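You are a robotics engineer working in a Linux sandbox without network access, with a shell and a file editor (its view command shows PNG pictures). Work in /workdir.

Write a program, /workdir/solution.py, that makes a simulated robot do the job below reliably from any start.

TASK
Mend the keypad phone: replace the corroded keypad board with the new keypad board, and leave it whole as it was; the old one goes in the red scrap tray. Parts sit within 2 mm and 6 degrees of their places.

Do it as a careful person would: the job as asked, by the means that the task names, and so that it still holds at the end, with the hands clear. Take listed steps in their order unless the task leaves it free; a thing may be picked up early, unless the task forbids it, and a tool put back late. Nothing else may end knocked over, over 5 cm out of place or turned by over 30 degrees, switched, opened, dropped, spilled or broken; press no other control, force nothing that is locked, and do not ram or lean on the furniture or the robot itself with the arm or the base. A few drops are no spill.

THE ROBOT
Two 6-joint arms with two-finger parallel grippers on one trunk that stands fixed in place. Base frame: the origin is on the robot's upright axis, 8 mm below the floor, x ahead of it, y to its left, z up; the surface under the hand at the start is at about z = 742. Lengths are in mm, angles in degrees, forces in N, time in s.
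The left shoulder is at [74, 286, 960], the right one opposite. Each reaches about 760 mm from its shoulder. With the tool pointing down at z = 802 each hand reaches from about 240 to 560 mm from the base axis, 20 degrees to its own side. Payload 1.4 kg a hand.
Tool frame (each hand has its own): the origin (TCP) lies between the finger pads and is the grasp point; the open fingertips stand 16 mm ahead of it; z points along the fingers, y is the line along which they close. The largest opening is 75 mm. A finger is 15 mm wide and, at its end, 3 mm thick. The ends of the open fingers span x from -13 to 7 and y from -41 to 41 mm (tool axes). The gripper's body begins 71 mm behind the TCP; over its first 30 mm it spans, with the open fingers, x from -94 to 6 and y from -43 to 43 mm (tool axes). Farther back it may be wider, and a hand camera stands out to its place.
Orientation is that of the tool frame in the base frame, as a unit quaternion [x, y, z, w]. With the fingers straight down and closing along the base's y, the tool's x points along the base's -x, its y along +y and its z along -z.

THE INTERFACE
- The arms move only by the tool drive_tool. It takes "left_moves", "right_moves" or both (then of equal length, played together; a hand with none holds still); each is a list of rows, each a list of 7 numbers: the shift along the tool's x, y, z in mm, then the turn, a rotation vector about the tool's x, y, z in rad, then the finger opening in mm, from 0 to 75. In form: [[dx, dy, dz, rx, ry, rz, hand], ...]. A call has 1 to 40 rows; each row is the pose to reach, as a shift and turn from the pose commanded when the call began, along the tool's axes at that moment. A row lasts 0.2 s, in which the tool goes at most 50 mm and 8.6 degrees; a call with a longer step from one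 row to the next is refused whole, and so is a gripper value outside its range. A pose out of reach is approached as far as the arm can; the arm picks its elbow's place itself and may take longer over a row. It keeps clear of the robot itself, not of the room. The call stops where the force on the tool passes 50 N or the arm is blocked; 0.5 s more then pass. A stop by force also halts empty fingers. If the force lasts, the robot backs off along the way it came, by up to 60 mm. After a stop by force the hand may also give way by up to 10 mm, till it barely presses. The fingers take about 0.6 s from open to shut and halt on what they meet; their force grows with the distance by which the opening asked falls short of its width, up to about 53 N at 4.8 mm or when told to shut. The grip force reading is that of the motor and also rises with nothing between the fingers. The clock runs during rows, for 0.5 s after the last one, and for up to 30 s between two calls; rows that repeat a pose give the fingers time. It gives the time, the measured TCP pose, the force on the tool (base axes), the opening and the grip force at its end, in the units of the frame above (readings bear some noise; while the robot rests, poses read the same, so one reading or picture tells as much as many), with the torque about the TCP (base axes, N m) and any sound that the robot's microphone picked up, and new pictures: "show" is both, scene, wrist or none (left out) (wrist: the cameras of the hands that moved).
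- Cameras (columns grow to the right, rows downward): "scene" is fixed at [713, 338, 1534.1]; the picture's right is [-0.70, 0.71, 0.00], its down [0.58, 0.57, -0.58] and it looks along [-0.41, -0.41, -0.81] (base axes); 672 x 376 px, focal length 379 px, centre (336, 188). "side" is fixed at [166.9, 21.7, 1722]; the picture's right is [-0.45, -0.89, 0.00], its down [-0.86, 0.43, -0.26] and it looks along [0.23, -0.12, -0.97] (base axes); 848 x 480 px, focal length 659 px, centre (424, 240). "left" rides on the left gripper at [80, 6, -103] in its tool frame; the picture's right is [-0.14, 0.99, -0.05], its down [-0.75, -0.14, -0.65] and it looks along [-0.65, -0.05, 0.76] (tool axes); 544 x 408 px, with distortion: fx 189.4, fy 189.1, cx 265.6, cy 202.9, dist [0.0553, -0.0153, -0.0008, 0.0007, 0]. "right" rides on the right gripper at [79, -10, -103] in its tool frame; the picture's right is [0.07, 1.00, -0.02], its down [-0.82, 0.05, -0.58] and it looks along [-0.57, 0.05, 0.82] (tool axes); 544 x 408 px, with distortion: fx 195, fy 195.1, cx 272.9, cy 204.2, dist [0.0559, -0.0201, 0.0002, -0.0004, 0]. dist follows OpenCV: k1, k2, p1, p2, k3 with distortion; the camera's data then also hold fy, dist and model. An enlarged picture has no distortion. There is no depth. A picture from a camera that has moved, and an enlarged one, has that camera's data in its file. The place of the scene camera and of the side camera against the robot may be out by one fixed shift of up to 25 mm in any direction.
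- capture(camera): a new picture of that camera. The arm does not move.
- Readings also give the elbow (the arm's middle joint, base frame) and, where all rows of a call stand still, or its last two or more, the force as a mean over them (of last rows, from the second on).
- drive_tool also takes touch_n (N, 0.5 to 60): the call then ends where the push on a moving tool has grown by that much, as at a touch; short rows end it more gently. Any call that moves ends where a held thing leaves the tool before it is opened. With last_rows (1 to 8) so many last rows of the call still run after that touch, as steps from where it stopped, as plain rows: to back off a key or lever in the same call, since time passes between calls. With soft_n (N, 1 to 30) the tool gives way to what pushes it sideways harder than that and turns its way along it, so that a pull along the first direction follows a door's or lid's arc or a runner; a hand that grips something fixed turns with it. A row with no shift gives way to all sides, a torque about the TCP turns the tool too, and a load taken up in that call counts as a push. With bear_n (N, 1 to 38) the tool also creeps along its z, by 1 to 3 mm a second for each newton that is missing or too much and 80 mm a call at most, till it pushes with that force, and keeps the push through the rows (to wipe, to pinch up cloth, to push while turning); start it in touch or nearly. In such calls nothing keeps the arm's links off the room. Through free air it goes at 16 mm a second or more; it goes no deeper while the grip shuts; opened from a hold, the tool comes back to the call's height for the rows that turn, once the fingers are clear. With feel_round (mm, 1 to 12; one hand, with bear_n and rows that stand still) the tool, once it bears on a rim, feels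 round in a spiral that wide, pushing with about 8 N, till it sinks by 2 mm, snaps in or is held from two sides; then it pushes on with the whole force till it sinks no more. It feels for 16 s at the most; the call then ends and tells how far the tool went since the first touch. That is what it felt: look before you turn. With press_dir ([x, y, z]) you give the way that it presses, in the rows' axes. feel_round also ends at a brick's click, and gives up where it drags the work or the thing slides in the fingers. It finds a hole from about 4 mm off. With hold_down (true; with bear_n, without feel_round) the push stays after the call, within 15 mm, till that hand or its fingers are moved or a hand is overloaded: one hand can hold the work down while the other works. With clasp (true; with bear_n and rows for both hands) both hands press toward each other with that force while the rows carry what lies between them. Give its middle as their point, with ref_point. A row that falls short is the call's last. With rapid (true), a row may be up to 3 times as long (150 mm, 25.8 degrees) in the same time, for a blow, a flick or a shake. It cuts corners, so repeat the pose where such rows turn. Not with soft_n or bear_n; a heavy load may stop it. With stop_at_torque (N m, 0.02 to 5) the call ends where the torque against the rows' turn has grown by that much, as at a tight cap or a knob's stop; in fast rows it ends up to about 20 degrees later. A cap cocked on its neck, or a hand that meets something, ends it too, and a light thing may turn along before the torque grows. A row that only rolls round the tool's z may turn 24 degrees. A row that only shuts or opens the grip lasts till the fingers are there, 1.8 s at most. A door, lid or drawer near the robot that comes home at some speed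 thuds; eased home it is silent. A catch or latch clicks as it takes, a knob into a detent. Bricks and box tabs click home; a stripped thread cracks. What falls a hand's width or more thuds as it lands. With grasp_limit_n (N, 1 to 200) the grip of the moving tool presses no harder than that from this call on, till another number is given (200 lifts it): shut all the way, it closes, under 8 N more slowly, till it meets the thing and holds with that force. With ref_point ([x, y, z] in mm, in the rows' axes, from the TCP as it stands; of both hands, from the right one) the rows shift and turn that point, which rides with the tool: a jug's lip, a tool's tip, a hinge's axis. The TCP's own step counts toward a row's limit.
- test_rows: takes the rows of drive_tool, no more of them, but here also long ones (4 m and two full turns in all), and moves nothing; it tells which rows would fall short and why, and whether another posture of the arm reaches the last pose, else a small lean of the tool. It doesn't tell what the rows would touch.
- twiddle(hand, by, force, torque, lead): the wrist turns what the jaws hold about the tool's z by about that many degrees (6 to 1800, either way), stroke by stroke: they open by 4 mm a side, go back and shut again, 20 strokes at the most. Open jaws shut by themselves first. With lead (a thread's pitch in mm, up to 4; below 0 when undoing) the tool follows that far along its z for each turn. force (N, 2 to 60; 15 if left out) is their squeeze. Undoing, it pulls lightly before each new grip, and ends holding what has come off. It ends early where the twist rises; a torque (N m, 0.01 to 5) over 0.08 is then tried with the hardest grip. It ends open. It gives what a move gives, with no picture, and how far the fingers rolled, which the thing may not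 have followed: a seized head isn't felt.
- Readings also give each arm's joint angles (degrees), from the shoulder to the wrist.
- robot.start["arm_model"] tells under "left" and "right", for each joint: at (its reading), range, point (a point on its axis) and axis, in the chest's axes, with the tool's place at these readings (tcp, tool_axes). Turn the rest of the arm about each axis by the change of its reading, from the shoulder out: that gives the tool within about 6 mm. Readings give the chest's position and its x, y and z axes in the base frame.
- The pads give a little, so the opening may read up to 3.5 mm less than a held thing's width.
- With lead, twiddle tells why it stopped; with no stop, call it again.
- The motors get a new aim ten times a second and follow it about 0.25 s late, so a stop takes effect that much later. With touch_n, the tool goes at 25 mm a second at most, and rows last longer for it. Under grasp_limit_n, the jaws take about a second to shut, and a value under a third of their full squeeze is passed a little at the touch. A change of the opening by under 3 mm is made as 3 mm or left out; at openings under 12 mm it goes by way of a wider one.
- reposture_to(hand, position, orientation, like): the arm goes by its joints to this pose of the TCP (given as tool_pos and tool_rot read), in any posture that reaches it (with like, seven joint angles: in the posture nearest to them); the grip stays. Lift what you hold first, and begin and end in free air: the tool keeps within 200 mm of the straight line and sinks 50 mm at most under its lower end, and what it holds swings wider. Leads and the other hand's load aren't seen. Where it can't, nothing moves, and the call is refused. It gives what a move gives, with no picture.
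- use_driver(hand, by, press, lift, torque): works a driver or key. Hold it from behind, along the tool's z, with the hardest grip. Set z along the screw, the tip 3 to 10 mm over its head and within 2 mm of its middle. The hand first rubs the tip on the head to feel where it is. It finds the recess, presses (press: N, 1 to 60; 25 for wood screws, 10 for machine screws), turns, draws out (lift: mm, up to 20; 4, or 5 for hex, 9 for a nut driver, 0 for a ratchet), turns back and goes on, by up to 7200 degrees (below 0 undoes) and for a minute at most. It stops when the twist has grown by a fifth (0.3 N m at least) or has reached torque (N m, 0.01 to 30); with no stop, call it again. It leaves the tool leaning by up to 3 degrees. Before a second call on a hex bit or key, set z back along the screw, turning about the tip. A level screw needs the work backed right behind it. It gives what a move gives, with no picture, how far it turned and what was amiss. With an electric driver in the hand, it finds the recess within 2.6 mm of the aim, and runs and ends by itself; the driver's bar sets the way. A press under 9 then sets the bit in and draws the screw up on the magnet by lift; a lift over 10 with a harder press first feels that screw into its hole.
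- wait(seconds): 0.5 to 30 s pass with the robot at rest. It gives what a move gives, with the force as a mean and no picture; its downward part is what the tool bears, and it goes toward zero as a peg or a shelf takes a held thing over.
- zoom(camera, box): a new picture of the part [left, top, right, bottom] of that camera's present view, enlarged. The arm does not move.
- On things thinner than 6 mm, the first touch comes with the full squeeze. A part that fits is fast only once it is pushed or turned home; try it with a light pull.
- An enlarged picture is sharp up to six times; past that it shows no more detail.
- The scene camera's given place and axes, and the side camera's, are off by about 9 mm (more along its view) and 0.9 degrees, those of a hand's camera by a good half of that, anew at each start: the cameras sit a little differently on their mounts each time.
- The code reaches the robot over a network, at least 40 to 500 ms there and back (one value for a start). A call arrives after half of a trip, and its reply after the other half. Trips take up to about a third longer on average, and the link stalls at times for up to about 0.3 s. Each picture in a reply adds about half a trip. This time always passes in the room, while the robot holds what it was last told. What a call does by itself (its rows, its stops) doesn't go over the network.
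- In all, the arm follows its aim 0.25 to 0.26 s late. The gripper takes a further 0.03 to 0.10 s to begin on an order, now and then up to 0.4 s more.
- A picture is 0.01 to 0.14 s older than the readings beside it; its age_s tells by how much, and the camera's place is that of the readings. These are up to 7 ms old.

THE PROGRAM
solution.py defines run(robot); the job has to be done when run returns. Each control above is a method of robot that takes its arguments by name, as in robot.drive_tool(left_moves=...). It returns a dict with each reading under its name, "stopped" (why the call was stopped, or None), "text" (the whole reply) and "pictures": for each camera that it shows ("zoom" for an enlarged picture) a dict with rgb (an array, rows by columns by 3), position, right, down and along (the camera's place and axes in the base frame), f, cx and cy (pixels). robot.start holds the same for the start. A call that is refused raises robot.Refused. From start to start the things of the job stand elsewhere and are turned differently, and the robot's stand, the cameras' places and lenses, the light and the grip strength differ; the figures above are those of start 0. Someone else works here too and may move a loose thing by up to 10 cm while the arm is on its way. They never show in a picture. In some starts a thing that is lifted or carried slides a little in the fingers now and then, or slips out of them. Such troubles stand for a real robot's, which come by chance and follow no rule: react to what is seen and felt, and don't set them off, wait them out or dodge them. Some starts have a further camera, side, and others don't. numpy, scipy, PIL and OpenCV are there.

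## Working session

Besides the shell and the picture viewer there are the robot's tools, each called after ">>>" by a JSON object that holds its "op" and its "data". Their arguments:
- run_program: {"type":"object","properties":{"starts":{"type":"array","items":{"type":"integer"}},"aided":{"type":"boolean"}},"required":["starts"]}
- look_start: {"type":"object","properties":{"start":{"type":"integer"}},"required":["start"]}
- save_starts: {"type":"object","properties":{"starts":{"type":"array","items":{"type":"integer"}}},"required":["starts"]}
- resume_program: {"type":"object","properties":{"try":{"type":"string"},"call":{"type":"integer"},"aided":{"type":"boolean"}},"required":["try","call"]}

Start 0 reads:
clock: 0.0
left_tool_pos: [269.7, 51.2, 981.1]
left_tool_rot: [0.001, 1.0, 0.001, 0.004]
left_force: [-0.2, 0.6, 0.2]
left_wrist_torque: [0.05, 0.01, -0.02]
left_gripper_width: 75.0
left_gripper_force: 0.1
left_joint angles: [44.7, 18.2, 0.0, 83.1, 78.5, 90.4, 44.5]
left_elbow: [132.9, 227.8, 1210.9]
right_tool_pos: [288.6, -263.4, 958.5]
right_tool_rot: [-0.002, 1.0, 0.004, -0.009]
right_force: [-0.2, -0.2, 0.2]
right_wrist_torque: [0.03, 0.02, 0.0]
right_gripper_width: 75.0
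right_gripper_force: 0.0
right_joint angles: [7.3, 1.8, 0.0, 107.9, 71.3, 89.3, 7.1]
right_elbow: [88.0, -295.9, 1223.9]
chest position: [0.1, 0.0, 960.0]
chest axes: [[1.0, 0.0, 0.0], [0.0, 1.0, 0.0], [0.0, 0.0, 1.0]]
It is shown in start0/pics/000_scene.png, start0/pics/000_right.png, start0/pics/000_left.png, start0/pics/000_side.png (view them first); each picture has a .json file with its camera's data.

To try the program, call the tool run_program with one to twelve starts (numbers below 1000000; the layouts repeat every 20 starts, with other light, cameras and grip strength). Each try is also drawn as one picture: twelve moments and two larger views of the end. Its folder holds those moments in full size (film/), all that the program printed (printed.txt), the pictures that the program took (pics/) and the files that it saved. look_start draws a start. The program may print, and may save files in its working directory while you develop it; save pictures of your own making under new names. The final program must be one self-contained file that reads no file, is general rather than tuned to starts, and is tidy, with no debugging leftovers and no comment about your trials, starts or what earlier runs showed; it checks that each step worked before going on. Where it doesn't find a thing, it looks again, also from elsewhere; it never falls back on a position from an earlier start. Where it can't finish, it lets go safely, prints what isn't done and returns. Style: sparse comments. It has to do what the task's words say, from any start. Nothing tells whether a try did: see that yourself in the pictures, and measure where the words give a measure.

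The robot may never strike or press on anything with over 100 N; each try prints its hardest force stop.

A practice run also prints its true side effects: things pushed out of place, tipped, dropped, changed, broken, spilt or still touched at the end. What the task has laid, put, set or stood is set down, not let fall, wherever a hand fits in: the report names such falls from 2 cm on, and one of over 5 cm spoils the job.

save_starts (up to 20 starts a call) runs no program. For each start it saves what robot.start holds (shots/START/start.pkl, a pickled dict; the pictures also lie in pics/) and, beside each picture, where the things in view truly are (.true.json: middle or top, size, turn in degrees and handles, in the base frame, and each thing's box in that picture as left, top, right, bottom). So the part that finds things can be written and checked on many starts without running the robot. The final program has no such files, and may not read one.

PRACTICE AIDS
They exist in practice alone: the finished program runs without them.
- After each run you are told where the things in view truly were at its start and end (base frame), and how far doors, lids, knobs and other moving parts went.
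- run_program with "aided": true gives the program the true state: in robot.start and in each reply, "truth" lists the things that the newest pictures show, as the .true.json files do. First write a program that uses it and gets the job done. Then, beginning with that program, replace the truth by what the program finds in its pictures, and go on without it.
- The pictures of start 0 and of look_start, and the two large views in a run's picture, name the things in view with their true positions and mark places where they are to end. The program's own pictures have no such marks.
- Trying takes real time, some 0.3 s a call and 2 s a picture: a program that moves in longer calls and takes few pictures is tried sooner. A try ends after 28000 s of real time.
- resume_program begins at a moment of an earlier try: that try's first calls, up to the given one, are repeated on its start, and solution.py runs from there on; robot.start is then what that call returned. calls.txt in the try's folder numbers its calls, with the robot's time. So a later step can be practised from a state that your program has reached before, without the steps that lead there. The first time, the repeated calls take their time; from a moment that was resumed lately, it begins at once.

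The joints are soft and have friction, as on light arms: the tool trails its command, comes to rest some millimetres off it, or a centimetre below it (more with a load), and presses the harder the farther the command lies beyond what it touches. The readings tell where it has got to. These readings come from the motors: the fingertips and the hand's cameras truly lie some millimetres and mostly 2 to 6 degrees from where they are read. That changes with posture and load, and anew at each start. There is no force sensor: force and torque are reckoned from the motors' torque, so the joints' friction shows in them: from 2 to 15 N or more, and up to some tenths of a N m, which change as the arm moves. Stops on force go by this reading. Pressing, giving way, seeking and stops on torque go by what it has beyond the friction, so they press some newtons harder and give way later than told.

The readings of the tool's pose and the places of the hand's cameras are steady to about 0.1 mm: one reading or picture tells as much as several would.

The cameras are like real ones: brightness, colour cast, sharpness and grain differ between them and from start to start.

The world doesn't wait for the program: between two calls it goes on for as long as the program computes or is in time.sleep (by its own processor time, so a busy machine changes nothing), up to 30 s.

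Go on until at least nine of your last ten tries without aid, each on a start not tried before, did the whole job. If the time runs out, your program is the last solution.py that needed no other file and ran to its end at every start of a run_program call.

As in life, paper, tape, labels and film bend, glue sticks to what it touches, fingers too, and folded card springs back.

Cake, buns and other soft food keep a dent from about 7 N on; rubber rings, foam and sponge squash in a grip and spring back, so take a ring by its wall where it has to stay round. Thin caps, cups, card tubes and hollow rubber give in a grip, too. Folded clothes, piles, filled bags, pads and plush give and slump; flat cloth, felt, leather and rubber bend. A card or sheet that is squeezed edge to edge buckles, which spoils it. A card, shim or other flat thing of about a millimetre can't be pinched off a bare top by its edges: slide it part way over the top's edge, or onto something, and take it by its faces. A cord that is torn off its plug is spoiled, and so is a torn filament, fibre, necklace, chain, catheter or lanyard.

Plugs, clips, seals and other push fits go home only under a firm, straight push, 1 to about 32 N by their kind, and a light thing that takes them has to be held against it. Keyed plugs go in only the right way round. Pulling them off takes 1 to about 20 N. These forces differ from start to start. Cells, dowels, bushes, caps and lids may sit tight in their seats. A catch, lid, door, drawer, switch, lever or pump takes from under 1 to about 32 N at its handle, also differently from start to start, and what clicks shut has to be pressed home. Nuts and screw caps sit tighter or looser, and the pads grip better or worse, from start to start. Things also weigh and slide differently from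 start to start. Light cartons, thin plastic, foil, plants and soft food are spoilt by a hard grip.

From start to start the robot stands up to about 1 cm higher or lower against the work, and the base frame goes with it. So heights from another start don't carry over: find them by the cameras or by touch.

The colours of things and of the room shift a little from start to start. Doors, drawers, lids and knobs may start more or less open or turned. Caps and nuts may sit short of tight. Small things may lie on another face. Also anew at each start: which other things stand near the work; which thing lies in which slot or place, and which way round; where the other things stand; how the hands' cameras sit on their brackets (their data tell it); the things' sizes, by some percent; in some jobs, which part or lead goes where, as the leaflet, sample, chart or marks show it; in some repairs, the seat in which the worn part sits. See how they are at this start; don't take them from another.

```bash
cd /workdir; ls -laR . | head -50; cat start0/pics/*.json; nproc; python3 -c "import cv2, scipy, numpy; print(cv2.__version__, scipy.__version__, numpy.__version__)"
```

```text
.:
total 16
drwxr-xr-x  4 agent agent 4096 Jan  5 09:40 .
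drwxr-xr-x 22 root  root  4096 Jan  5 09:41 ..
drwxr-xr-x  2 agent agent 4096 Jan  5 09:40 pics
drwxr-xr-x  3 agent agent 4096 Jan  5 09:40 start0

./pics:
total 8
drwxr-xr-x 2 agent agent 4096 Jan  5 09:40 .
drwxr-xr-x 4 agent agent 4096 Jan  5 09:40 ..

./start0:
total 12
drwxr-xr-x 3 agent agent 4096 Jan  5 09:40 .
drwxr-xr-x 4 agent agent 4096 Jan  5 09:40 ..
drwxr-xr-x 2 agent agent 4096 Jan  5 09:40 pics

./start0/pics:
total 1448
drwxr-xr-x 2 agent agent   4096 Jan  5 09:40 .
drwxr-xr-x 3 agent agent   4096 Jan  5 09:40 ..
-rw-r--r-- 1 agent agent    274 Jan  1  1970 000_left.json
-rw-r--r-- 1 agent agent 250895 Jan  1  1970 000_left.png
-rw-r--r-- 1 agent agent    275 Jan  1  1970 000_right.json
-rw-r--r-- 1 agent agent 266666 Jan  1  1970 000_right.png
-rw-r--r-- 1 agent agent    194 Jan  1  1970 000_scene.json
-rw-r--r-- 1 agent agent 392087 Jan  1  1970 000_scene.png
-rw-r--r-- 1 agent agent    194 Jan  1  1970 000_side.json
-rw-r--r-- 1 agent agent 539116 Jan  1  1970 000_side.png
{"position": [188.8, 57.7, 1083.0], "right": [0.1405, 0.9885, 0.0561], "down": [0.7413, -0.1426, 0.6558], "along": [0.6563, -0.0506, -0.7528], "f": 189.4, "cx": 265.6, "cy": 202.9, "fy": 189.1, "dist": [0.0553, -0.0153, -0.0008, 0.0007, 0], "model": "radial", "age_s": 0.09}{"position": [212.4, -274.3, 1064.6], "right": [-0.0702, 0.9972, 0.0262], "down": [0.8264, 0.0435, 0.5615], "along": [0.5588, 0.061, -0.8271], "f": 195.0, "cx": 272.9, "cy": 204.2, "fy": 195.1, "dist": [0.0559, -0.0201, 0.0002, -0.0004, 0], "model": "radial", "age_s": 0.119}{"position": [713.0, 338.0, 1534.1], "right": [-0.6998, 0.7143, 0.0], "down": [0.5819, 0.57, -0.5801], "along": [-0.4144, -0.4059, -0.8146], "f": 379.3, "cx": 336.0, "cy": 188.0, "age_s": 0.107}{"position": [166.9, 21.7, 1722.0], "right": [-0.4503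, -0.8929, 0.0], "down": [-0.8627, 0.435, -0.258], "along": [0.2304, -0.1162, -0.9661], "f": 659.4, "cx": 424.0, "cy": 240.0, "age_s": 0.121}2
4.12.0 1.16.1 2.3.5
```

View /workdir/start0/pics/000_scene.png

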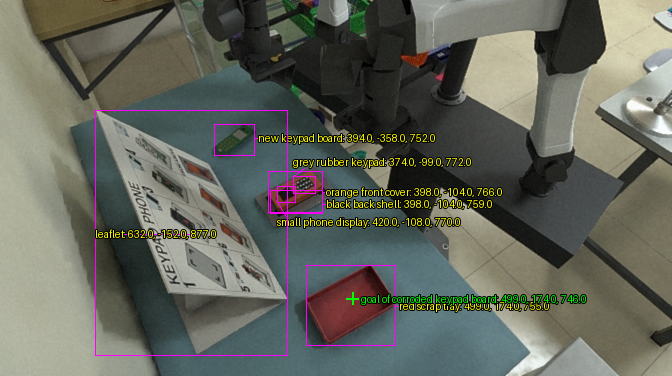

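View /workdir/start0/pics/000_right.png

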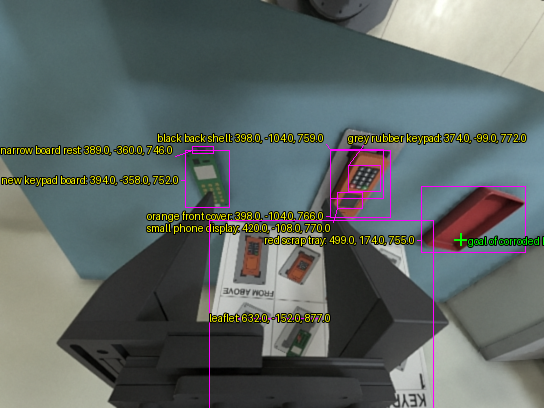

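View /workdir/start0/pics/000_left.png

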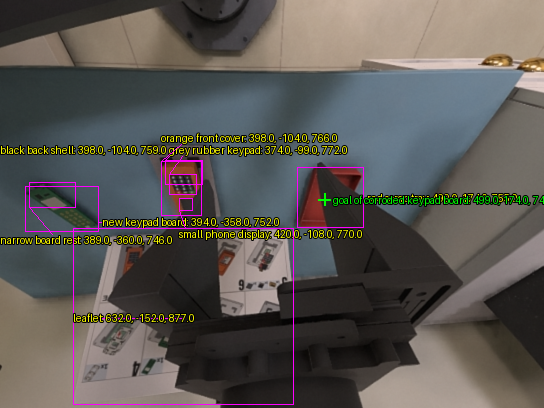

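View /workdir/start0/pics/000_side.png

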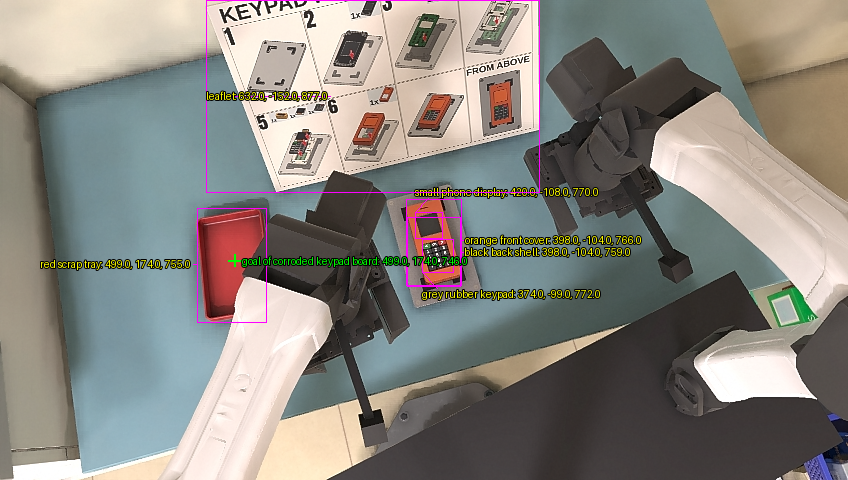

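>>> {"op": "save_starts", "data": {"starts": [0,1,2,3,4,5,6,7,8,9,10,11,12,13,14,15,16,17,18,19]}}

```text
shots/0: start.pkl, pics/000_scene.true.json, pics/000_right.true.json, pics/000_left.true.json, pics/000_side.true.json
shots/1: start.pkl, pics/000_scene.true.json, pics/000_right.true.json, pics/000_left.true.json, pics/000_side.true.json
shots/2: start.pkl, pics/000_scene.true.json, pics/000_right.true.json, pics/000_left.true.json, pics/000_side.true.json
shots/3: start.pkl, pics/000_scene.true.json, pics/000_right.true.json, pics/000_left.true.json, pics/000_side.true.json
shots/4: start.pkl, pics/000_scene.true.json, pics/000_right.true.json, pics/000_left.true.json, pics/000_side.true.json
shots/5: start.pkl, pics/000_scene.true.json, pics/000_right.true.json, pics/000_left.true.json, pics/000_side.true.json
shots/6: start.pkl, pics/000_scene.true.json, pics/000_right.true.json, pics/000_left.true.json, pics/000_side.true.json
shots/7: start.pkl, pics/000_scene.true.json, pics/000_right.true.json, pics/000_left.true.json, pics/000_side.true.json
shots/8: start.pkl, pics/000_scene.true.json, pics/000_right.true.json, pics/000_left.true.json, pics/000_side.true.json
shots/9: start.pkl, pics/000_scene.true.json, pics/000_right.true.json, pics/000_left.true.json, pics/000_side.true.json
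shots/10: start.pkl, pics/000_scene.true.json, pics/000_right.true.json, pics/000_left.true.json, pics/000_side.true.json
shots/11: start.pkl, pics/000_scene.true.json, pics/000_right.true.json, pics/000_left.true.json, pics/000_side.true.json
shots/12: start.pkl, pics/000_scene.true.json, pics/000_right.true.json, pics/000_left.true.json, pics/000_side.true.json
shots/13: start.pkl, pics/000_scene.true.json, pics/000_right.true.json, pics/000_left.true.json, pics/000_side.true.json
shots/14: start.pkl, pics/000_scene.true.json, pics/000_right.true.json, pics/000_left.true.json, pics/000_side.true.json
shots/15: start.pkl, pics/000_scene.true.json, pics/000_right.true.json, pics/000_left.true.json, pics/000_side.true.json
shots/16: start.pkl, pics/000_scene.true.json, pics/000_right.true.json, pics/000_left.true.json, pics/000_side.true.json
shots/17: start.pkl, pics/000_scene.true.json, pics/000_right.true.json, pics/000_left.true.json, pics/000_side.true.json
shots/18: start.pkl, pics/000_scene.true.json, pics/000_right.true.json, pics/000_left.true.json, pics/000_side.true.json
shots/19: start.pkl, pics/000_scene.true.json, pics/000_right.true.json, pics/000_left.true.json, pics/000_side.true.json
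```

```bash
cd /workdir; ls -R shots/0 shots/1; cat shots/0/pics/*.true.json; python3 -c "
import pickle
s=pickle.load(open('shots/0/start.pkl','rb'))
for k,v in s.items():
    if k=='pictures':
        for c,p in v.items(): print(c,{a:(b.shape if a=='rgb' else b) for a,b in p.items()})
    else: print(k,repr(v))
"
```

```text
shots/0:
pics
start.pkl

shots/0/pics:
000_left.json
000_left.png
000_left.true.json
000_right.json
000_right.png
000_right.true.json
000_scene.json
000_scene.png
000_scene.true.json
000_side.json
000_side.png
000_side.true.json

shots/1:
pics
start.pkl

shots/1/pics:
000_left.json
000_left.png
000_left.true.json
000_right.json
000_right.png
000_right.true.json
000_scene.json
000_scene.png
000_scene.true.json
000_side.json
000_side.png
000_side.true.json
{"time_s": 0.0, "things": [{"name": "new keypad board", "centre": [394.0, -358.0, 752.0], "size": [43.0, 111.0, 3.0], "yaw": 97.0, "tilt": 0, "foot_top_z": [750.0, 753.0], "box": [25, 186, 98, 231]}, {"name": "grey rubber keypad", "centre": [374.0, -99.0, 772.0], "size": [40.0, 45.0, 10.0], "yaw": -101.0, "tilt": 0, "foot_top_z": [767.0, 777.0], "box": [169, 174, 196, 194]}, {"name": "small phone display", "centre": [420.0, -108.0, 770.0], "size": [36.0, 40.0, 6.0], "yaw": -101.0, "tilt": 0, "foot_top_z": [767.0, 773.0], "box": [179, 198, 192, 210]}, {"name": "black back shell", "centre": [398.0, -104.0, 759.0], "size": [53.0, 121.0, 18.0], "yaw": -101.0, "tilt": 0, "foot_top_z": [751.0, 768.0], "box": [165, 160, 202, 184]}, {"name": "orange front cover", "centre": [398.0, -104.0, 766.0], "size": [53.0, 121.0, 19.0], "yaw": -101.0, "tilt": 0, "foot_top_z": [757.0, 776.0], "box": [161, 161, 201, 215]}, {"name": "scrap", "top": [499.0, 174.0, 746.0], "size": [92.0, 151.0], "yaw": -106.0}, {"name":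 "narrow board rest", "centre": [389.0, -360.0, 746.0], "size": [31.0, 112.0, 7.0], "yaw": -90.0, "tilt": 0, "foot_top_z": [742.0, 750.0], "box": [29, 182, 75, 207]}, {"name": "red scrap tray", "centre": [499.0, 174.0, 755.0], "size": [98.0, 157.0, 25.0], "yaw": -106.0, "tilt": 0, "foot_top_z": [743.0, 767.0], "box": [297, 167, 363, 227]}, {"name": "leaflet", "centre": [632.0, -152.0, 877.0], "size": [424.0, 195.0, 268.0], "yaw": -102.0, "tilt": 0, "foot_top_z": [743.0, 1011.0], "box": [73, 228, 293, 404]}]}{"time_s": 0.0, "things": [{"name": "new keypad board", "centre": [394.0, -358.0, 752.0], "size": [43.0, 111.0, 3.0], "yaw": 97.0, "tilt": 0, "foot_top_z": [750.0, 753.0], "box": [185, 150, 229, 207]}, {"name": "grey rubber keypad", "centre": [374.0, -99.0, 772.0], "size": [40.0, 45.0, 10.0], "yaw": -101.0, "tilt": 0, "foot_top_z": [767.0, 777.0], "box": [348, 165, 380, 191]}, {"name": "small phone display", "centre": [420.0, -108.0, 770.0], "size": [36.0, 40.0, 6.0], "yaw": -101.0, "tilt": 0, "foot_top_z": [767.0, 773.0], "box": [337, 192, 362, 208]}, {"name": "black back shell", "centre": [398.0, -104.0, 759.0], "size": [53.0, 121.0, 18.0], "yaw": -101.0, "tilt": 0, "foot_top_z": [751.0, 768.0], "box": [330, 149, 383, 198]}, {"name": "orange front cover", "centre": [398.0, -104.0, 766.0], "size": [53.0, 121.0, 19.0], "yaw": -101.0, "tilt": 0, "foot_top_z": [757.0, 776.0], "box": [330, 150, 390, 217]}, {"name": "scrap", "top": [499.0, 174.0, 746.0], "size": [92.0, 151.0], "yaw": -106.0}, {"name": "narrow board rest", "centre": [389.0, -360.0, 746.0], "size": [31.0, 112.0, 7.0], "yaw": -90.0, "tilt": 0, "foot_top_z": [742.0, 750.0], "box": [192, 146, 213, 153]}, {"name": "red scrap tray", "centre": [499.0, 174.0, 755.0], "size": [98.0, 157.0, 25.0], "yaw": -106.0, "tilt":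 0, "foot_top_z": [743.0, 767.0], "box": [421, 186, 525, 252]}, {"name": "leaflet", "centre": [632.0, -152.0, 877.0], "size": [424.0, 195.0, 268.0], "yaw": -102.0, "tilt": 0, "foot_top_z": [743.0, 1011.0], "box": [209, 220, 433, 413]}]}{"time_s": 0.0, "things": [{"name": "new keypad board", "centre": [394.0, -358.0, 752.0], "size": [43.0, 111.0, 3.0], "yaw": 97.0, "tilt": 0, "foot_top_z": [750.0, 753.0], "box": [214, 124, 254, 155]}, {"name": "grey rubber keypad", "centre": [374.0, -99.0, 772.0], "size": [40.0, 45.0, 10.0], "yaw": -101.0, "tilt": 0, "foot_top_z": [767.0, 777.0], "box": [293, 176, 315, 193]}, {"name": "small phone display", "centre": [420.0, -108.0, 770.0], "size": [36.0, 40.0, 6.0], "yaw": -101.0, "tilt": 0, "foot_top_z": [767.0, 773.0], "box": [277, 186, 295, 202]}, {"name": "black back shell", "centre": [398.0, -104.0, 759.0], "size": [53.0, 121.0, 18.0], "yaw": -101.0, "tilt": 0, "foot_top_z": [751.0, 768.0], "box": [270, 190, 322, 213]}, {"name": "orange front cover", "centre": [398.0, -104.0, 766.0], "size": [53.0, 121.0, 19.0], "yaw": -101.0, "tilt": 0, "foot_top_z": [757.0, 776.0], "box": [268, 171, 322, 212]}, {"name": "scrap", "top": [499.0, 174.0, 746.0], "size": [92.0, 151.0], "yaw": -106.0}, {"name": "narrow board rest", "centre": [389.0, -360.0, 746.0], "size": [31.0, 112.0, 7.0], "yaw": -90.0, "tilt": 0, "foot_top_z": [742.0, 750.0]}, {"name": "red scrap tray", "centre": [499.0, 174.0, 755.0], "size": [98.0, 157.0, 25.0], "yaw": -106.0, "tilt": 0, "foot_top_z": [743.0, 767.0], "box": [306, 265, 395, 345]}, {"name": "leaflet", "centre": [632.0, -152.0, 877.0], "size": [424.0, 195.0, 268.0], "yaw": -102.0, "tilt": 0, "foot_top_z": [743.0, 1011.0], "box": [95, 110, 287, 355]}]}{"time_s": 0.0, "things": [{"name": "new keypad board", "centre": [394.0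, -358.0, 752.0], "size": [43.0, 111.0, 3.0], "yaw": 97.0, "tilt": 0, "foot_top_z": [750.0, 753.0]}, {"name": "grey rubber keypad", "centre": [374.0, -99.0, 772.0], "size": [40.0, 45.0, 10.0], "yaw": -101.0, "tilt": 0, "foot_top_z": [767.0, 777.0], "box": [422, 239, 453, 272]}, {"name": "small phone display", "centre": [420.0, -108.0, 770.0], "size": [36.0, 40.0, 6.0], "yaw": -101.0, "tilt": 0, "foot_top_z": [767.0, 773.0], "box": [415, 212, 442, 238]}, {"name": "black back shell", "centre": [398.0, -104.0, 759.0], "size": [53.0, 121.0, 18.0], "yaw": -101.0, "tilt": 0, "foot_top_z": [751.0, 768.0], "box": [407, 217, 460, 286]}, {"name": "orange front cover", "centre": [398.0, -104.0, 766.0], "size": [53.0, 121.0, 19.0], "yaw": -101.0, "tilt": 0, "foot_top_z": [757.0, 776.0], "box": [406, 199, 461, 285]}, {"name": "scrap", "top": [499.0, 174.0, 746.0], "size": [92.0, 151.0], "yaw": -106.0}, {"name": "narrow board rest", "centre": [389.0, -360.0, 746.0], "size": [31.0, 112.0, 7.0], "yaw": -90.0, "tilt": 0, "foot_top_z": [742.0, 750.0]}, {"name": "red scrap tray", "centre": [499.0, 174.0, 755.0], "size": [98.0, 157.0, 25.0], "yaw": -106.0, "tilt": 0, "foot_top_z": [743.0, 767.0], "box": [197, 208, 266, 322]}, {"name": "leaflet", "centre": [632.0, -152.0, 877.0], "size": [424.0, 195.0, 268.0], "yaw": -102.0, "tilt": 0, "foot_top_z": [743.0, 1011.0], "box": [206, 0, 539, 192]}]}stopped None
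text 'clock: 0.0\nleft_tool_pos: [269.7, 51.2, 981.1]\nleft_tool_rot: [0.001, 1.0, 0.001, 0.004]\nleft_force: [-0.2, 0.6, 0.2]\nleft_wrist_torque: [0.05, 0.01, -0.02]\nleft_gripper_width: 75.0\nleft_gripper_force: 0.1\nleft_joint angles: [44.7, 18.2, 0.0, 83.1, 78.5, 90.4, 44.5]\nleft_elbow: [132.9, 227.8, 1210.9]\nright_tool_pos: [288.6, -263.4, 958.5]\nright_tool_rot: [-0.002, 1.0, 0.004, -0.009]\nright_force: [-0.2, -0.2, 0.2]\nright_wrist_torque: [0.03, 0.02, 0.0]\nright_gripper_width: 75.0\nright_gripper_force: 0.0\nright_joint angles: [7.3, 1.8, 0.0, 107.9, 71.3, 89.3, 7.1]\nright_elbow: [88.0, -295.9, 1223.9]\nchest position: [0.1, 0.0, 960.0]\nchest axes: [[1.0, 0.0, 0.0], [0.0, 1.0, 0.0], [0.0, 0.0, 1.0]]'
clock 0.0
left_tool_pos [269.7, 51.2, 981.1]
left_tool_rot [0.001, 1.0, 0.001, 0.004]
left_force [-0.2, 0.6, 0.2]
left_wrist_torque [0.05, 0.01, -0.02]
left_gripper_width 75.0
left_gripper_force 0.1
left_joint angles [44.7, 18.2, 0.0, 83.1, 78.5, 90.4, 44.5]
left_elbow [132.9, 227.8, 1210.9]
right_tool_pos [288.6, -263.4, 958.5]
right_tool_rot [-0.002, 1.0, 0.004, -0.009]
right_force [-0.2, -0.2, 0.2]
right_wrist_torque [0.03, 0.02, 0.0]
right_gripper_width 75.0
right_gripper_force 0.0
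right_joint angles [7.3, 1.8, 0.0, 107.9, 71.3, 89.3, 7.1]
right_elbow [88.0, -295.9, 1223.9]
chest position [0.1, 0.0, 960.0]
chest axes [[1.0, 0.0, 0.0], [0.0, 1.0, 0.0], [0.0, 0.0, 1.0]]
scene {'position': array([ 713. ,  338. , 1534.1]), 'right': array([-0.6998,  0.7143,  0.    ]), 'down': array([ 0.5819,  0.57  , -0.5801]), 'along': array([-0.4144, -0.4059, -0.8146]), 'f': 379.3, 'cx': 336.0, 'cy': 188.0, 'age_s': 0.107, 'rgb': (376, 672, 3)}
right {'position': array([ 212.4, -274.3, 1064.6]), 'right': array([-0.0702,  0.9972,  0.0262]), 'down': array([0.8264, 0.0435, 0.5615]), 'along': array([ 0.5588,  0.061 , -0.8271]), 'f': 195.0, 'cx': 272.9, 'cy': 204.2, 'fy': 195.1, 'dist': array([ 0.0559, -0.0201,  0.0002, -0.0004,  0.    ]), 'model': 'radial', 'age_s': 0.119, 'rgb': (408, 544, 3)}
left {'position': array([ 188.8,   57.7, 1083. ]), 'right': array([0.1405, 0.9885, 0.0561]), 'down': array([ 0.7413, -0.1426,  0.6558]), 'along': array([ 0.6563, -0.0506, -0.7528]), 'f': 189.4, 'cx': 265.6, 'cy': 202.9, 'fy': 189.1, 'dist': array([ 0.0553, -0.0153, -0.0008,  0.0007,  0.    ]), 'model': 'radial', 'age_s': 0.09, 'rgb': (408, 544, 3)}
side {'position': array([ 166.9,   21.7, 1722. ]), 'right': array([-0.4503, -0.8929,  0.    ]), 'down': array([-0.8627,  0.435 , -0.258 ]), 'along': array([ 0.2304, -0.1162, -0.9661]), 'f': 659.4, 'cx': 424.0, 'cy': 240.0, 'age_s': 0.121, 'rgb': (480, 848, 3)}
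arm_model {'left': {'at': [44.67, 18.2, 0.0, 83.1, 78.45, 90.44, 44.54], 'range': [[-148.0, 173.0], [-88.0, 118.0], [0.0, 0.0], [2.0, 175.0], [-88.0, 88.0], [2.0, 178.0], [-118.0, 118.0]], 'point': [[60.0, 300.0, -40.9], [74.2, 285.9, 0.0], [74.2, 285.9, 0.0], [132.8, 228.0, 250.8], [312.1, 50.8, 261.6], [340.4, 22.8, 187.8], [312.6, 50.7, 152.3]], 'axis': [[0.0, 0.0, -1.0], [0.703, 0.7112, 0.0], [0.0, 0.0, 0.0], [0.703, 0.7112, 0.0], [0.703, 0.7112, 0.0], [0.7112, -0.703, 0.0044], [-0.0085, -0.0024, 1.0]], 'slides': [False, False, False, False, False, False, False], 'tcp': [269.7, 51.1, 21.0], 'tool_axes': [[-1.0, 0.0022, -0.0085], [0.0022, 1.0, 0.0024], [0.0085, 0.0024, -1.0]]}, 'right': {'at': [7.27, 1.76, 0.0, 107.89, 71.31, 89.34, 7.11], 'range': [[-148.0, 173.0], [-88.0, 118.0], [0.0, 0.0], [2.0, 175.0], [-88.0, 88.0], [2.0, 178.0], [-118.0, 118.0]], 'point': [[60.0, -300.0, -40.9], [79.8, -297.4, 0.0], [79.8, -297.4, 0.0], [87.9, -296.4, 263.9], [336.8, -264.7, 238.0], [374.7, -259.9, 163.4], [334.9, -264.5, 128.7]], 'axis': [[0.0, 0.0, 1.0], [-0.1265, 0.992, 0.0], [0.0, 0.0, 0.0], [-0.1265, 0.992, 0.0], [-0.1265, 0.992, 0.0], [-0.9918, -0.1265, 0.0167], [-0.018, 0.0093, -0.9998]], 'slides': [False, False, False, False, False, False, False], 'tcp': [288.5, -263.4, -1.4], 'tool_axes': [[-0.9998, -0.0028, 0.018], [-0.0026, 1.0, 0.0093], [-0.018, 0.0093, -0.9998]]}}
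```

```bash
cd /workdir; python3 -c "
import json,glob,pickle
for s in range(20):
    T={}
    for f in glob.glob(f'shots/{s}/pics/*.true.json'):
        for t in json.load(open(f))['things']: T[t['name']]=t
    st=pickle.load(open(f'shots/{s}/start.pkl','rb'))
    print('---',s,list(st['pictures']),st['left_tool_pos'],st['right_tool_pos'], st['pictures']['scene']['position'],st['pictures'].get('side',{}).get('position'))
    for n,t in sorted(T.items()):
        if n in('scrap',):continue
        print('   ',n,t.get('centre'),t['size'],t['yaw'],t.get('foot_top_z'))
"
```

```text
--- 0 ['scene', 'right', 'left', 'side'] [269.7, 51.2, 981.1] [288.6, -263.4, 958.5] [ 713.   338.  1534.1] [ 166.9   21.7 1722. ]
    black back shell [398.0, -104.0, 759.0] [53.0, 121.0, 18.0] -101.0 [751.0, 768.0]
    grey rubber keypad [374.0, -99.0, 772.0] [40.0, 45.0, 10.0] -101.0 [767.0, 777.0]
    leaflet [632.0, -152.0, 877.0] [424.0, 195.0, 268.0] -102.0 [743.0, 1011.0]
    narrow board rest [389.0, -360.0, 746.0] [31.0, 112.0, 7.0] -90.0 [742.0, 750.0]
    new keypad board [394.0, -358.0, 752.0] [43.0, 111.0, 3.0] 97.0 [750.0, 753.0]
    orange front cover [398.0, -104.0, 766.0] [53.0, 121.0, 19.0] -101.0 [757.0, 776.0]
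    red scrap tray [499.0, 174.0, 755.0] [98.0, 157.0, 25.0] -106.0 [743.0, 767.0]
    small phone display [420.0, -108.0, 770.0] [36.0, 40.0, 6.0] -101.0 [767.0, 773.0]
--- 1 ['scene', 'right', 'left', 'side'] [306.9, 128.1, 1002.0] [307.6, -127.3, 1006.5] [ 507.   619.3 1507.2] [ 191.6   84.2 1750.9]
    black back shell [393.0, 7.0, 753.0] [52.0, 116.0, 17.0] -91.0 [744.0, 761.0]
    grey rubber keypad [370.0, 7.0, 764.0] [38.0, 44.0, 10.0] -91.0 [759.0, 769.0]
    leaflet [694.0, 16.0, 875.0] [440.0, 202.0, 278.0] -89.0 [736.0, 1014.0]
    narrow board rest [459.0, -298.0, 740.0] [28.0, 104.0, 8.0] -48.0 [736.0, 744.0]
    new keypad board [455.0, -299.0, 746.0] [42.0, 107.0, 3.0] -54.0 [744.0, 748.0]
    orange front cover [393.0, 7.0, 759.0] [52.0, 116.0, 18.0] -91.0 [750.0, 768.0]
    red scrap tray [437.0, 322.0, 749.0] [98.0, 155.0, 25.0] -70.0 [736.0, 761.0]
    small phone display [415.0, 6.0, 762.0] [34.0, 38.0, 6.0] -91.0 [759.0, 765.0]
--- 2 ['scene', 'right', 'left', 'side'] [322.5, 80.1, 954.0] [296.4, -152.9, 1010.5] [ 605.5 -564.3 1474.1] [ 162.8  189.5 1679.1]
    black back shell [345.0, -42.0, 753.0] [51.0, 115.0, 17.0] -91.0 [744.0, 761.0]
    grey rubber keypad [323.0, -42.0, 764.0] [38.0, 43.0, 9.0] -91.0 [760.0, 769.0]
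    leaflet [647.0, -30.0, 871.0] [427.0, 196.0, 270.0] -93.0 [737.0, 1006.0]
    narrow board rest [519.0, -308.0, 740.0] [29.0, 106.0, 8.0] -109.0 [736.0, 744.0]
    new keypad board [523.0, -307.0, 746.0] [42.0, 106.0, 3.0] 98.0 [744.0, 748.0]
    orange front cover [345.0, -42.0, 759.0] [51.0, 115.0, 18.0] -91.0 [750.0, 768.0]
    red scrap tray [461.0, 188.0, 749.0] [93.0, 150.0, 24.0] -106.0 [737.0, 761.0]
    small phone display [367.0, -43.0, 763.0] [34.0, 38.0, 6.0] -91.0 [760.0, 766.0]
--- 3 ['scene', 'right', 'left', 'side'] [320.3, 230.6, 947.4] [271.0, -38.9, 947.9] [ 293.3 -599.  1397.6] [  221.6 -1213.8  1821. ]
    black back shell [410.0, 87.0, 748.0] [52.0, 118.0, 17.0] -85.0 [740.0, 757.0]
    grey rubber keypad [386.0, 85.0, 760.0] [39.0, 44.0, 10.0] -85.0 [755.0, 765.0]
    leaflet [680.0, 105.0, 865.0] [422.0, 193.0, 266.0] -76.0 [732.0, 998.0]
    narrow board rest [569.0, -178.0, 736.0] [29.0, 107.0, 7.0] -90.0 [732.0, 739.0]
    new keypad board [573.0, -173.0, 741.0] [43.0, 108.0, 3.0] 90.0 [739.0, 743.0]
    orange front cover [410.0, 87.0, 755.0] [52.0, 118.0, 19.0] -85.0 [746.0, 764.0]
    red scrap tray [501.0, 401.0, 744.0] [93.0, 156.0, 25.0] -107.0 [732.0, 757.0]
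    small phone display [432.0, 89.0, 759.0] [35.0, 39.0, 6.0] -85.0 [755.0, 762.0]
--- 4 ['scene', 'right', 'left', 'side'] [272.1, 21.5, 962.5] [331.1, -214.8, 981.1] [ 520.6  646.1 1368.6] [-663.1 2099.6 2330.2]
    black back shell [292.0, -72.0, 760.0] [52.0, 117.0, 17.0] -95.0 [751.0, 769.0]
    grey rubber keypad [269.0, -70.0, 772.0] [38.0, 44.0, 10.0] -95.0 [767.0, 777.0]
    leaflet [516.0, -99.0, 870.0] [400.0, 184.0, 253.0] -102.0 [744.0, 997.0]
    narrow board rest [327.0, -401.0, 748.0] [30.0, 111.0, 8.0] -95.0 [744.0, 752.0]
    new keypad board [321.0, -403.0, 753.0] [42.0, 108.0, 3.0] -95.0 [752.0, 755.0]
    orange front cover [292.0, -72.0, 767.0] [52.0, 117.0, 19.0] -95.0 [757.0, 776.0]
    red scrap tray [400.0, 220.0, 755.0] [93.0, 149.0, 23.0] -148.0 [744.0, 767.0]
    small phone display [314.0, -74.0, 770.0] [35.0, 38.0, 6.0] -95.0 [767.0, 773.0]
--- 5 ['scene', 'right', 'left', 'side'] [357.4, 162.9, 941.8] [304.7, -135.8, 969.8] [ 187.6 -923.6 1513.2] [   10.8 -1671.4  1981.5]
    black back shell [479.0, -67.0, 742.0] [50.0, 113.0, 17.0] -79.0 [734.0, 751.0]
    grey rubber keypad [457.0, -71.0, 754.0] [37.0, 43.0, 9.0] -79.0 [749.0, 758.0]
    leaflet [751.0, -25.0, 858.0] [415.0, 190.0, 262.0] -77.0 [726.0, 989.0]
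    narrow board rest [515.0, -192.0, 730.0] [30.0, 109.0, 8.0] -45.0 [726.0, 734.0]
    new keypad board [520.0, -190.0, 736.0] [41.0, 104.0, 3.0] -75.0 [734.0, 737.0]
    orange front cover [479.0, -67.0, 749.0] [50.0, 113.0, 18.0] -79.0 [740.0, 757.0]
    red scrap tray [517.0, 303.0, 738.0] [98.0, 151.0, 24.0] -95.0 [726.0, 750.0]
    small phone display [500.0, -63.0, 752.0] [33.0, 37.0, 6.0] -79.0 [749.0, 755.0]
--- 6 ['scene', 'right', 'left', 'side'] [317.4, 88.3, 958.8] [346.4, -187.2, 957.9] [-223.5 -326.4 1489.4] [ 132.5  807.1 1119.9]
    black back shell [321.0, -43.0, 759.0] [50.0, 113.0, 17.0] -96.0 [750.0, 767.0]
    grey rubber keypad [299.0, -40.0, 770.0] [37.0, 42.0, 9.0] -96.0 [765.0, 775.0]
    leaflet [577.0, -57.0, 872.0] [409.0, 188.0, 259.0] -102.0 [743.0, 1001.0]
    narrow board rest [475.0, -318.0, 747.0] [31.0, 114.0, 8.0] -93.0 [743.0, 751.0]
    new keypad board [479.0, -320.0, 752.0] [41.0, 103.0, 3.0] 113.0 [751.0, 754.0]
    orange front cover [321.0, -43.0, 765.0] [50.0, 113.0, 18.0] -96.0 [756.0, 774.0]
    red scrap tray [452.0, 287.0, 755.0] [96.0, 149.0, 24.0] -102.0 [743.0, 767.0]
    small phone display [342.0, -45.0, 768.0] [33.0, 37.0, 6.0] -96.0 [765.0, 771.0]
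--- 7 ['scene', 'right', 'left', 'side'] [274.4, -2.3, 951.0] [270.9, -286.5, 978.6] [ 502.4 -728.1 1566.6] [  26.4  148.7 2067.8]
    black back shell [349.0, -194.0, 750.0] [53.0, 120.0, 18.0] -102.0 [741.0, 758.0]
    grey rubber keypad [326.0, -189.0, 762.0] [39.0, 45.0, 10.0] -102.0 [757.0, 767.0]
    leaflet [598.0, -229.0, 866.0] [422.0, 193.0, 267.0] -105.0 [733.0, 999.0]
    narrow board rest [315.0, -502.0, 737.0] [31.0, 113.0, 8.0] -52.0 [733.0, 741.0]
    new keypad board [313.0, -505.0, 743.0] [43.0, 110.0, 3.0] 113.0 [741.0, 744.0]
    orange front cover [349.0, -194.0, 756.0] [53.0, 120.0, 19.0] -102.0 [747.0, 766.0]
    red scrap tray [511.0, 106.0, 745.0] [95.0, 149.0, 25.0] -111.0 [733.0, 758.0]
    small phone display [371.0, -199.0, 760.0] [35.0, 39.0, 6.0] -102.0 [757.0, 763.0]
--- 8 ['scene', 'right', 'left', 'side'] [253.9, 96.0, 1017.0] [310.1, -117.7, 948.7] [ 598.   614.7 1496. ] [ -51.3 -224.6 2034.9]
    black back shell [376.0, -18.0, 749.0] [52.0, 117.0, 17.0] -93.0 [741.0, 758.0]
    grey rubber keypad [353.0, -17.0, 761.0] [38.0, 44.0, 10.0] -93.0 [756.0, 766.0]
    leaflet [621.0, -8.0, 859.0] [398.0, 183.0, 251.0] -91.0 [733.0, 984.0]
    narrow board rest [441.0, -300.0, 737.0] [29.0, 107.0, 8.0] -113.0 [733.0, 741.0]
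    new keypad board [443.0, -297.0, 743.0] [42.0, 107.0, 3.0] 96.0 [741.0, 745.0]
    orange front cover [376.0, -18.0, 756.0] [52.0, 117.0, 19.0] -93.0 [747.0, 765.0]
    red scrap tray [447.0, 312.0, 745.0] [100.0, 160.0, 24.0] -143.0 [733.0, 757.0]
    small phone display [398.0, -19.0, 759.0] [35.0, 38.0, 6.0] -93.0 [756.0, 762.0]
--- 9 ['scene', 'right', 'left', 'side'] [264.1, 64.6, 971.8] [378.3, -226.1, 947.1] [ 197.5  878.8 1697.4] [  72.  1654.5 2154.1]
    black back shell [343.0, -46.0, 748.0] [51.0, 115.0, 17.0] -104.0 [740.0, 757.0]
    grey rubber keypad [321.0, -40.0, 760.0] [38.0, 44.0, 9.0] -104.0 [755.0, 765.0]
    leaflet [634.0, -104.0, 866.0] [425.0, 195.0, 268.0] -108.0 [732.0, 1000.0]
    narrow board rest [452.0, -390.0, 736.0] [30.0, 111.0, 8.0] -99.0 [732.0, 740.0]
    new keypad board [455.0, -394.0, 742.0] [42.0, 106.0, 3.0] -100.0 [740.0, 743.0]
    orange front cover [343.0, -46.0, 754.0] [51.0, 115.0, 18.0] -104.0 [745.0, 764.0]
    red scrap tray [483.0, 225.0, 744.0] [96.0, 159.0, 24.0] -155.0 [732.0, 756.0]
    small phone display [364.0, -51.0, 758.0] [34.0, 38.0, 6.0] -104.0 [755.0, 761.0]
--- 10 ['scene', 'right', 'left', 'side'] [357.1, 171.7, 954.3] [267.3, -57.5, 953.8] [ 204.5 -629.3 1331.1] [ 572.2  706.2 1330.4]
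    black back shell [431.0, 55.0, 754.0] [51.0, 116.0, 17.0] -91.0 [746.0, 763.0]
    grey rubber keypad [408.0, 55.0, 766.0] [38.0, 44.0, 9.0] -91.0 [761.0, 771.0]
    leaflet [723.0, 56.0, 880.0] [449.0, 206.0, 283.0] -90.0 [738.0, 1021.0]
    narrow board rest [518.0, -258.0, 742.0] [32.0, 119.0, 8.0] -134.0 [738.0, 746.0]
    new keypad board [522.0, -256.0, 748.0] [42.0, 106.0, 3.0] 65.0 [746.0, 749.0]
    orange front cover [431.0, 55.0, 761.0] [51.0, 116.0, 18.0] -91.0 [752.0, 770.0]
    red scrap tray [437.0, 320.0, 750.0] [97.0, 157.0, 25.0] -89.0 [738.0, 763.0]
    small phone display [453.0, 54.0, 764.0] [34.0, 38.0, 6.0] -91.0 [761.0, 767.0]
--- 11 ['scene', 'right', 'left', 'side'] [319.9, 313.5, 1000.7] [270.5, 26.3, 959.6] [ -93.6  914.  1700.5] [-860.9 1108.2 2313. ]
    black back shell [365.0, 149.0, 759.0] [53.0, 119.0, 18.0] -77.0 [751.0, 768.0]
    grey rubber keypad [342.0, 144.0, 772.0] [39.0, 45.0, 10.0] -77.0 [767.0, 776.0]
    leaflet [659.0, 212.0, 885.0] [449.0, 206.0, 284.0] -76.0 [743.0, 1027.0]
    narrow board rest [490.0, -79.0, 747.0] [30.0, 111.0, 8.0] -105.0 [743.0, 751.0]
    new keypad board [490.0, -78.0, 752.0] [43.0, 110.0, 3.0] -83.0 [751.0, 754.0]
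    orange front cover [365.0, 149.0, 766.0] [53.0, 119.0, 19.0] -77.0 [757.0, 775.0]
    red scrap tray [291.0, 457.0, 755.0] [97.0, 153.0, 25.0] -76.0 [743.0, 767.0]
    small phone display [386.0, 154.0, 770.0] [35.0, 39.0, 6.0] -77.0 [767.0, 773.0]
--- 12 ['scene', 'right', 'left', 'side'] [321.3, 98.6, 946.2] [363.8, -150.7, 946.6] [-205.2 -385.7 1355.7] [ 163.1  235.6 1694.2]
    black back shell [374.0, -23.0, 747.0] [52.0, 117.0, 17.0] -96.0 [738.0, 755.0]
    grey rubber keypad [352.0, -21.0, 758.0] [38.0, 44.0, 10.0] -96.0 [754.0, 763.0]
    leaflet [613.0, -21.0, 858.0] [405.0, 186.0, 256.0] -100.0 [730.0, 986.0]
    narrow board rest [486.0, -293.0, 734.0] [31.0, 115.0, 9.0] -76.0 [730.0, 739.0]
    new keypad board [484.0, -292.0, 740.0] [42.0, 107.0, 3.0] -101.0 [739.0, 742.0]
    orange front cover [374.0, -23.0, 753.0] [52.0, 117.0, 19.0] -96.0 [744.0, 762.0]
    red scrap tray [431.0, 319.0, 742.0] [95.0, 152.0, 24.0] -113.0 [730.0, 754.0]
    small phone display [396.0, -25.0, 757.0] [35.0, 38.0, 6.0] -96.0 [754.0, 760.0]
--- 13 ['scene', 'right', 'left', 'side'] [307.5, 127.1, 1002.1] [319.5, -87.7, 954.6] [  98.   779.9 1351.7] [ 698.1  825.9 1745.2]
    black back shell [306.0, 14.0, 755.0] [50.0, 113.0, 17.0] -100.0 [746.0, 763.0]
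    grey rubber keypad [284.0, 18.0, 766.0] [37.0, 42.0, 9.0] -100.0 [761.0, 771.0]
    leaflet [542.0, -31.0, 881.0] [451.0, 207.0, 285.0] -100.0 [739.0, 1024.0]
    narrow board rest [332.0, -175.0, 743.0] [30.0, 110.0, 8.0] -53.0 [739.0, 747.0]
    new keypad board [335.0, -173.0, 748.0] [41.0, 103.0, 3.0] -79.0 [747.0, 750.0]
    orange front cover [306.0, 14.0, 761.0] [50.0, 113.0, 18.0] -100.0 [752.0, 770.0]
    red scrap tray [471.0, 310.0, 751.0] [93.0, 160.0, 24.0] -92.0 [739.0, 763.0]
    small phone display [327.0, 11.0, 764.0] [33.0, 37.0, 6.0] -100.0 [761.0, 767.0]
--- 14 ['scene', 'right', 'left', 'side'] [285.2, 171.7, 1020.6] [266.1, -56.5, 956.4] [-229.7  965.9 1568.8] [-717.9 1601.  1981.4]
    black back shell [422.0, 102.0, 756.0] [50.0, 113.0, 17.0] -84.0 [748.0, 764.0]
    grey rubber keypad [400.0, 99.0, 767.0] [37.0, 43.0, 9.0] -84.0 [763.0, 772.0]
    leaflet [652.0, 121.0, 878.0] [436.0, 200.0, 275.0] -81.0 [740.0, 1015.0]
    narrow board rest [493.0, -238.0, 744.0] [29.0, 106.0, 7.0] -86.0 [740.0, 748.0]
    new keypad board [493.0, -241.0, 749.0] [41.0, 104.0, 3.0] 96.0 [748.0, 751.0]
    orange front cover [422.0, 102.0, 762.0] [50.0, 113.0, 18.0] -84.0 [753.0, 771.0]
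    small phone display [443.0, 104.0, 766.0] [33.0, 37.0, 6.0] -84.0 [763.0, 769.0]
--- 15 ['scene', 'right', 'left', 'side'] [261.8, 82.2, 997.6] [330.3, -217.8, 951.1] [ 502.   690.1 1436.7] [ 195.9 -917.2 1074.2]
    black back shell [358.0, -77.0, 751.0] [50.0, 114.0, 17.0] -81.0 [743.0, 760.0]
    grey rubber keypad [335.0, -80.0, 763.0] [37.0, 43.0, 9.0] -81.0 [758.0, 768.0]
    leaflet [605.0, -35.0, 876.0] [446.0, 205.0, 282.0] -81.0 [735.0, 1017.0]
    narrow board rest [462.0, -364.0, 739.0] [30.0, 111.0, 8.0] -82.0 [735.0, 743.0]
    new keypad board [461.0, -362.0, 745.0] [41.0, 105.0, 3.0] 73.0 [743.0, 747.0]
    orange front cover [358.0, -77.0, 758.0] [50.0, 114.0, 18.0] -81.0 [749.0, 767.0]
    red scrap tray [461.0, 296.0, 747.0] [97.0, 158.0, 23.0] -55.0 [736.0, 759.0]
    small phone display [379.0, -74.0, 761.0] [34.0, 37.0, 6.0] -81.0 [758.0, 764.0]
--- 16 ['scene', 'right', 'left', 'side'] [296.9, 152.2, 999.2] [308.8, -129.7, 997.8] [ 430.8 -622.1 1394.9] [  -23.5 -1087.7  1093.9]
    black back shell [310.0, -16.0, 750.0] [53.0, 121.0, 18.0] -85.0 [741.0, 759.0]
    grey rubber keypad [286.0, -18.0, 762.0] [40.0, 46.0, 10.0] -85.0 [757.0, 767.0]
    leaflet [566.0, 10.0, 865.0] [417.0, 191.0, 264.0] -89.0 [733.0, 997.0]
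    narrow board rest [388.0, -220.0, 737.0] [32.0, 118.0, 8.0] -79.0 [733.0, 741.0]
    new keypad board [389.0, -222.0, 743.0] [44.0, 111.0, 3.0] 99.0 [741.0, 744.0]
    orange front cover [310.0, -16.0, 757.0] [53.0, 121.0, 19.0] -85.0 [747.0, 766.0]
    red scrap tray [410.0, 314.0, 745.0] [94.0, 153.0, 24.0] -50.0 [733.0, 757.0]
    small phone display [332.0, -13.0, 760.0] [36.0, 40.0, 6.0] -85.0 [757.0, 763.0]
--- 17 ['scene', 'right', 'left', 'side'] [344.9, 188.8, 953.3] [268.0, -46.1, 954.6] [ 253.5 -650.8 1356.9] [ 110.3  697.2 1356.9]
    black back shell [348.0, 61.0, 754.0] [51.0, 116.0, 17.0] -78.0 [746.0, 763.0]
    grey rubber keypad [325.0, 56.0, 766.0] [38.0, 44.0, 10.0] -78.0 [761.0, 771.0]
    leaflet [629.0, 110.0, 868.0] [412.0, 189.0, 260.0] -82.0 [738.0, 998.0]
    narrow board rest [487.0, -230.0, 742.0] [31.0, 112.0, 8.0] -88.0 [738.0, 746.0]
    new keypad board [485.0, -228.0, 748.0] [42.0, 107.0, 3.0] 92.0 [746.0, 749.0]
    orange front cover [348.0, 61.0, 761.0] [51.0, 116.0, 18.0] -78.0 [752.0, 770.0]
    red scrap tray [348.0, 318.0, 750.0] [95.0, 153.0, 25.0] -87.0 [738.0, 763.0]
    small phone display [369.0, 65.0, 764.0] [34.0, 38.0, 6.0] -78.0 [761.0, 767.0]
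--- 18 ['scene', 'right', 'left', 'side'] [302.2, 148.0, 1005.4] [348.9, -182.4, 953.8] [ 670.2  786.1 1770.8] [ 192.4 -200.2 1719.7]
    black back shell [424.0, -6.0, 754.0] [50.0, 114.0, 17.0] -88.0 [746.0, 763.0]
    grey rubber keypad [402.0, -7.0, 766.0] [37.0, 43.0, 9.0] -88.0 [761.0, 770.0]
    leaflet [695.0, 9.0, 873.0] [428.0, 196.0, 270.0] -89.0 [738.0, 1008.0]
    narrow board rest [509.0, -345.0, 742.0] [32.0, 116.0, 8.0] -93.0 [738.0, 746.0]
    new keypad board [512.0, -342.0, 748.0] [41.0, 104.0, 3.0] -92.0 [746.0, 749.0]
    orange front cover [424.0, -6.0, 760.0] [50.0, 114.0, 18.0] -88.0 [751.0, 769.0]
    red scrap tray [419.0, 304.0, 750.0] [95.0, 149.0, 23.0] -113.0 [738.0, 762.0]
    small phone display [446.0, -6.0, 764.0] [34.0, 37.0, 6.0] -88.0 [761.0, 767.0]
--- 19 ['scene', 'right', 'left', 'side'] [271.7, 40.8, 948.7] [291.5, -161.9, 981.4] [ 371.3 -808.5 1400.2] [ -25.2  830.1 1600. ]
    black back shell [407.0, -67.0, 748.0] [51.0, 116.0, 17.0] -95.0 [739.0, 756.0]
    grey rubber keypad [384.0, -66.0, 759.0] [38.0, 44.0, 10.0] -95.0 [755.0, 764.0]
    leaflet [635.0, -102.0, 856.0] [393.0, 180.0, 248.0] -100.0 [731.0, 980.0]
    narrow board rest [517.0, -411.0, 735.0] [31.0, 112.0, 8.0] -128.0 [731.0, 739.0]
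    new keypad board [519.0, -412.0, 741.0] [42.0, 107.0, 3.0] 31.0 [739.0, 742.0]
    orange front cover [407.0, -67.0, 754.0] [51.0, 116.0, 18.0] -95.0 [745.0, 763.0]
    red scrap tray [523.0, 201.0, 743.0] [95.0, 154.0, 24.0] -101.0 [731.0, 755.0]
    small phone display [429.0, -69.0, 758.0] [34.0, 38.0, 6.0] -95.0 [755.0, 761.0]
```

```bash
cd /workdir; mkdir -p view; cat > mont.py <<'E'
import sys, numpy as np, cv2
def mont(files,cols,out,w=None):
    ims=[cv2.imread(f) if isinstance(f,str) else f for f in files]
    w=w or ims[0].shape[1]
    ims=[cv2.resize(i,(w,int(round(i.shape[0]*w/i.shape[1]))),interpolation=cv2.INTER_AREA if w<i.shape[1] else cv2.INTER_CUBIC) for i in ims]
    h=max(i.shape[0] for i in ims)
    rows=(len(ims)+cols-1)//cols
    M=np.zeros((rows*h,cols*w,3),np.uint8)
    for k,i in enumerate(ims):
        M[k//cols*h:k//cols*h+i.shape[0],k%cols*w:k%cols*w+w]=i
        if isinstance(files[k],str): cv2.putText(M,files[k][-34:],(k%cols*w+3,k//cols*h+12),0,0.4,(0,255,255),1)
    cv2.imwrite(out,M)
if __name__=='__main__':
    mont(sys.argv[4:],int(sys.argv[2]),sys.argv[1],int(sys.argv[3]))
E
python3 mont.py view/a.png 4 500 $(for i in $(seq 0 19); do echo shots/$i/pics/000_scene.png; done)
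python3 mont.py view/b.png 4 500 $(for i in $(seq 0 19); do echo shots/$i/pics/000_side.png; done)
```

```text
(no output)
```

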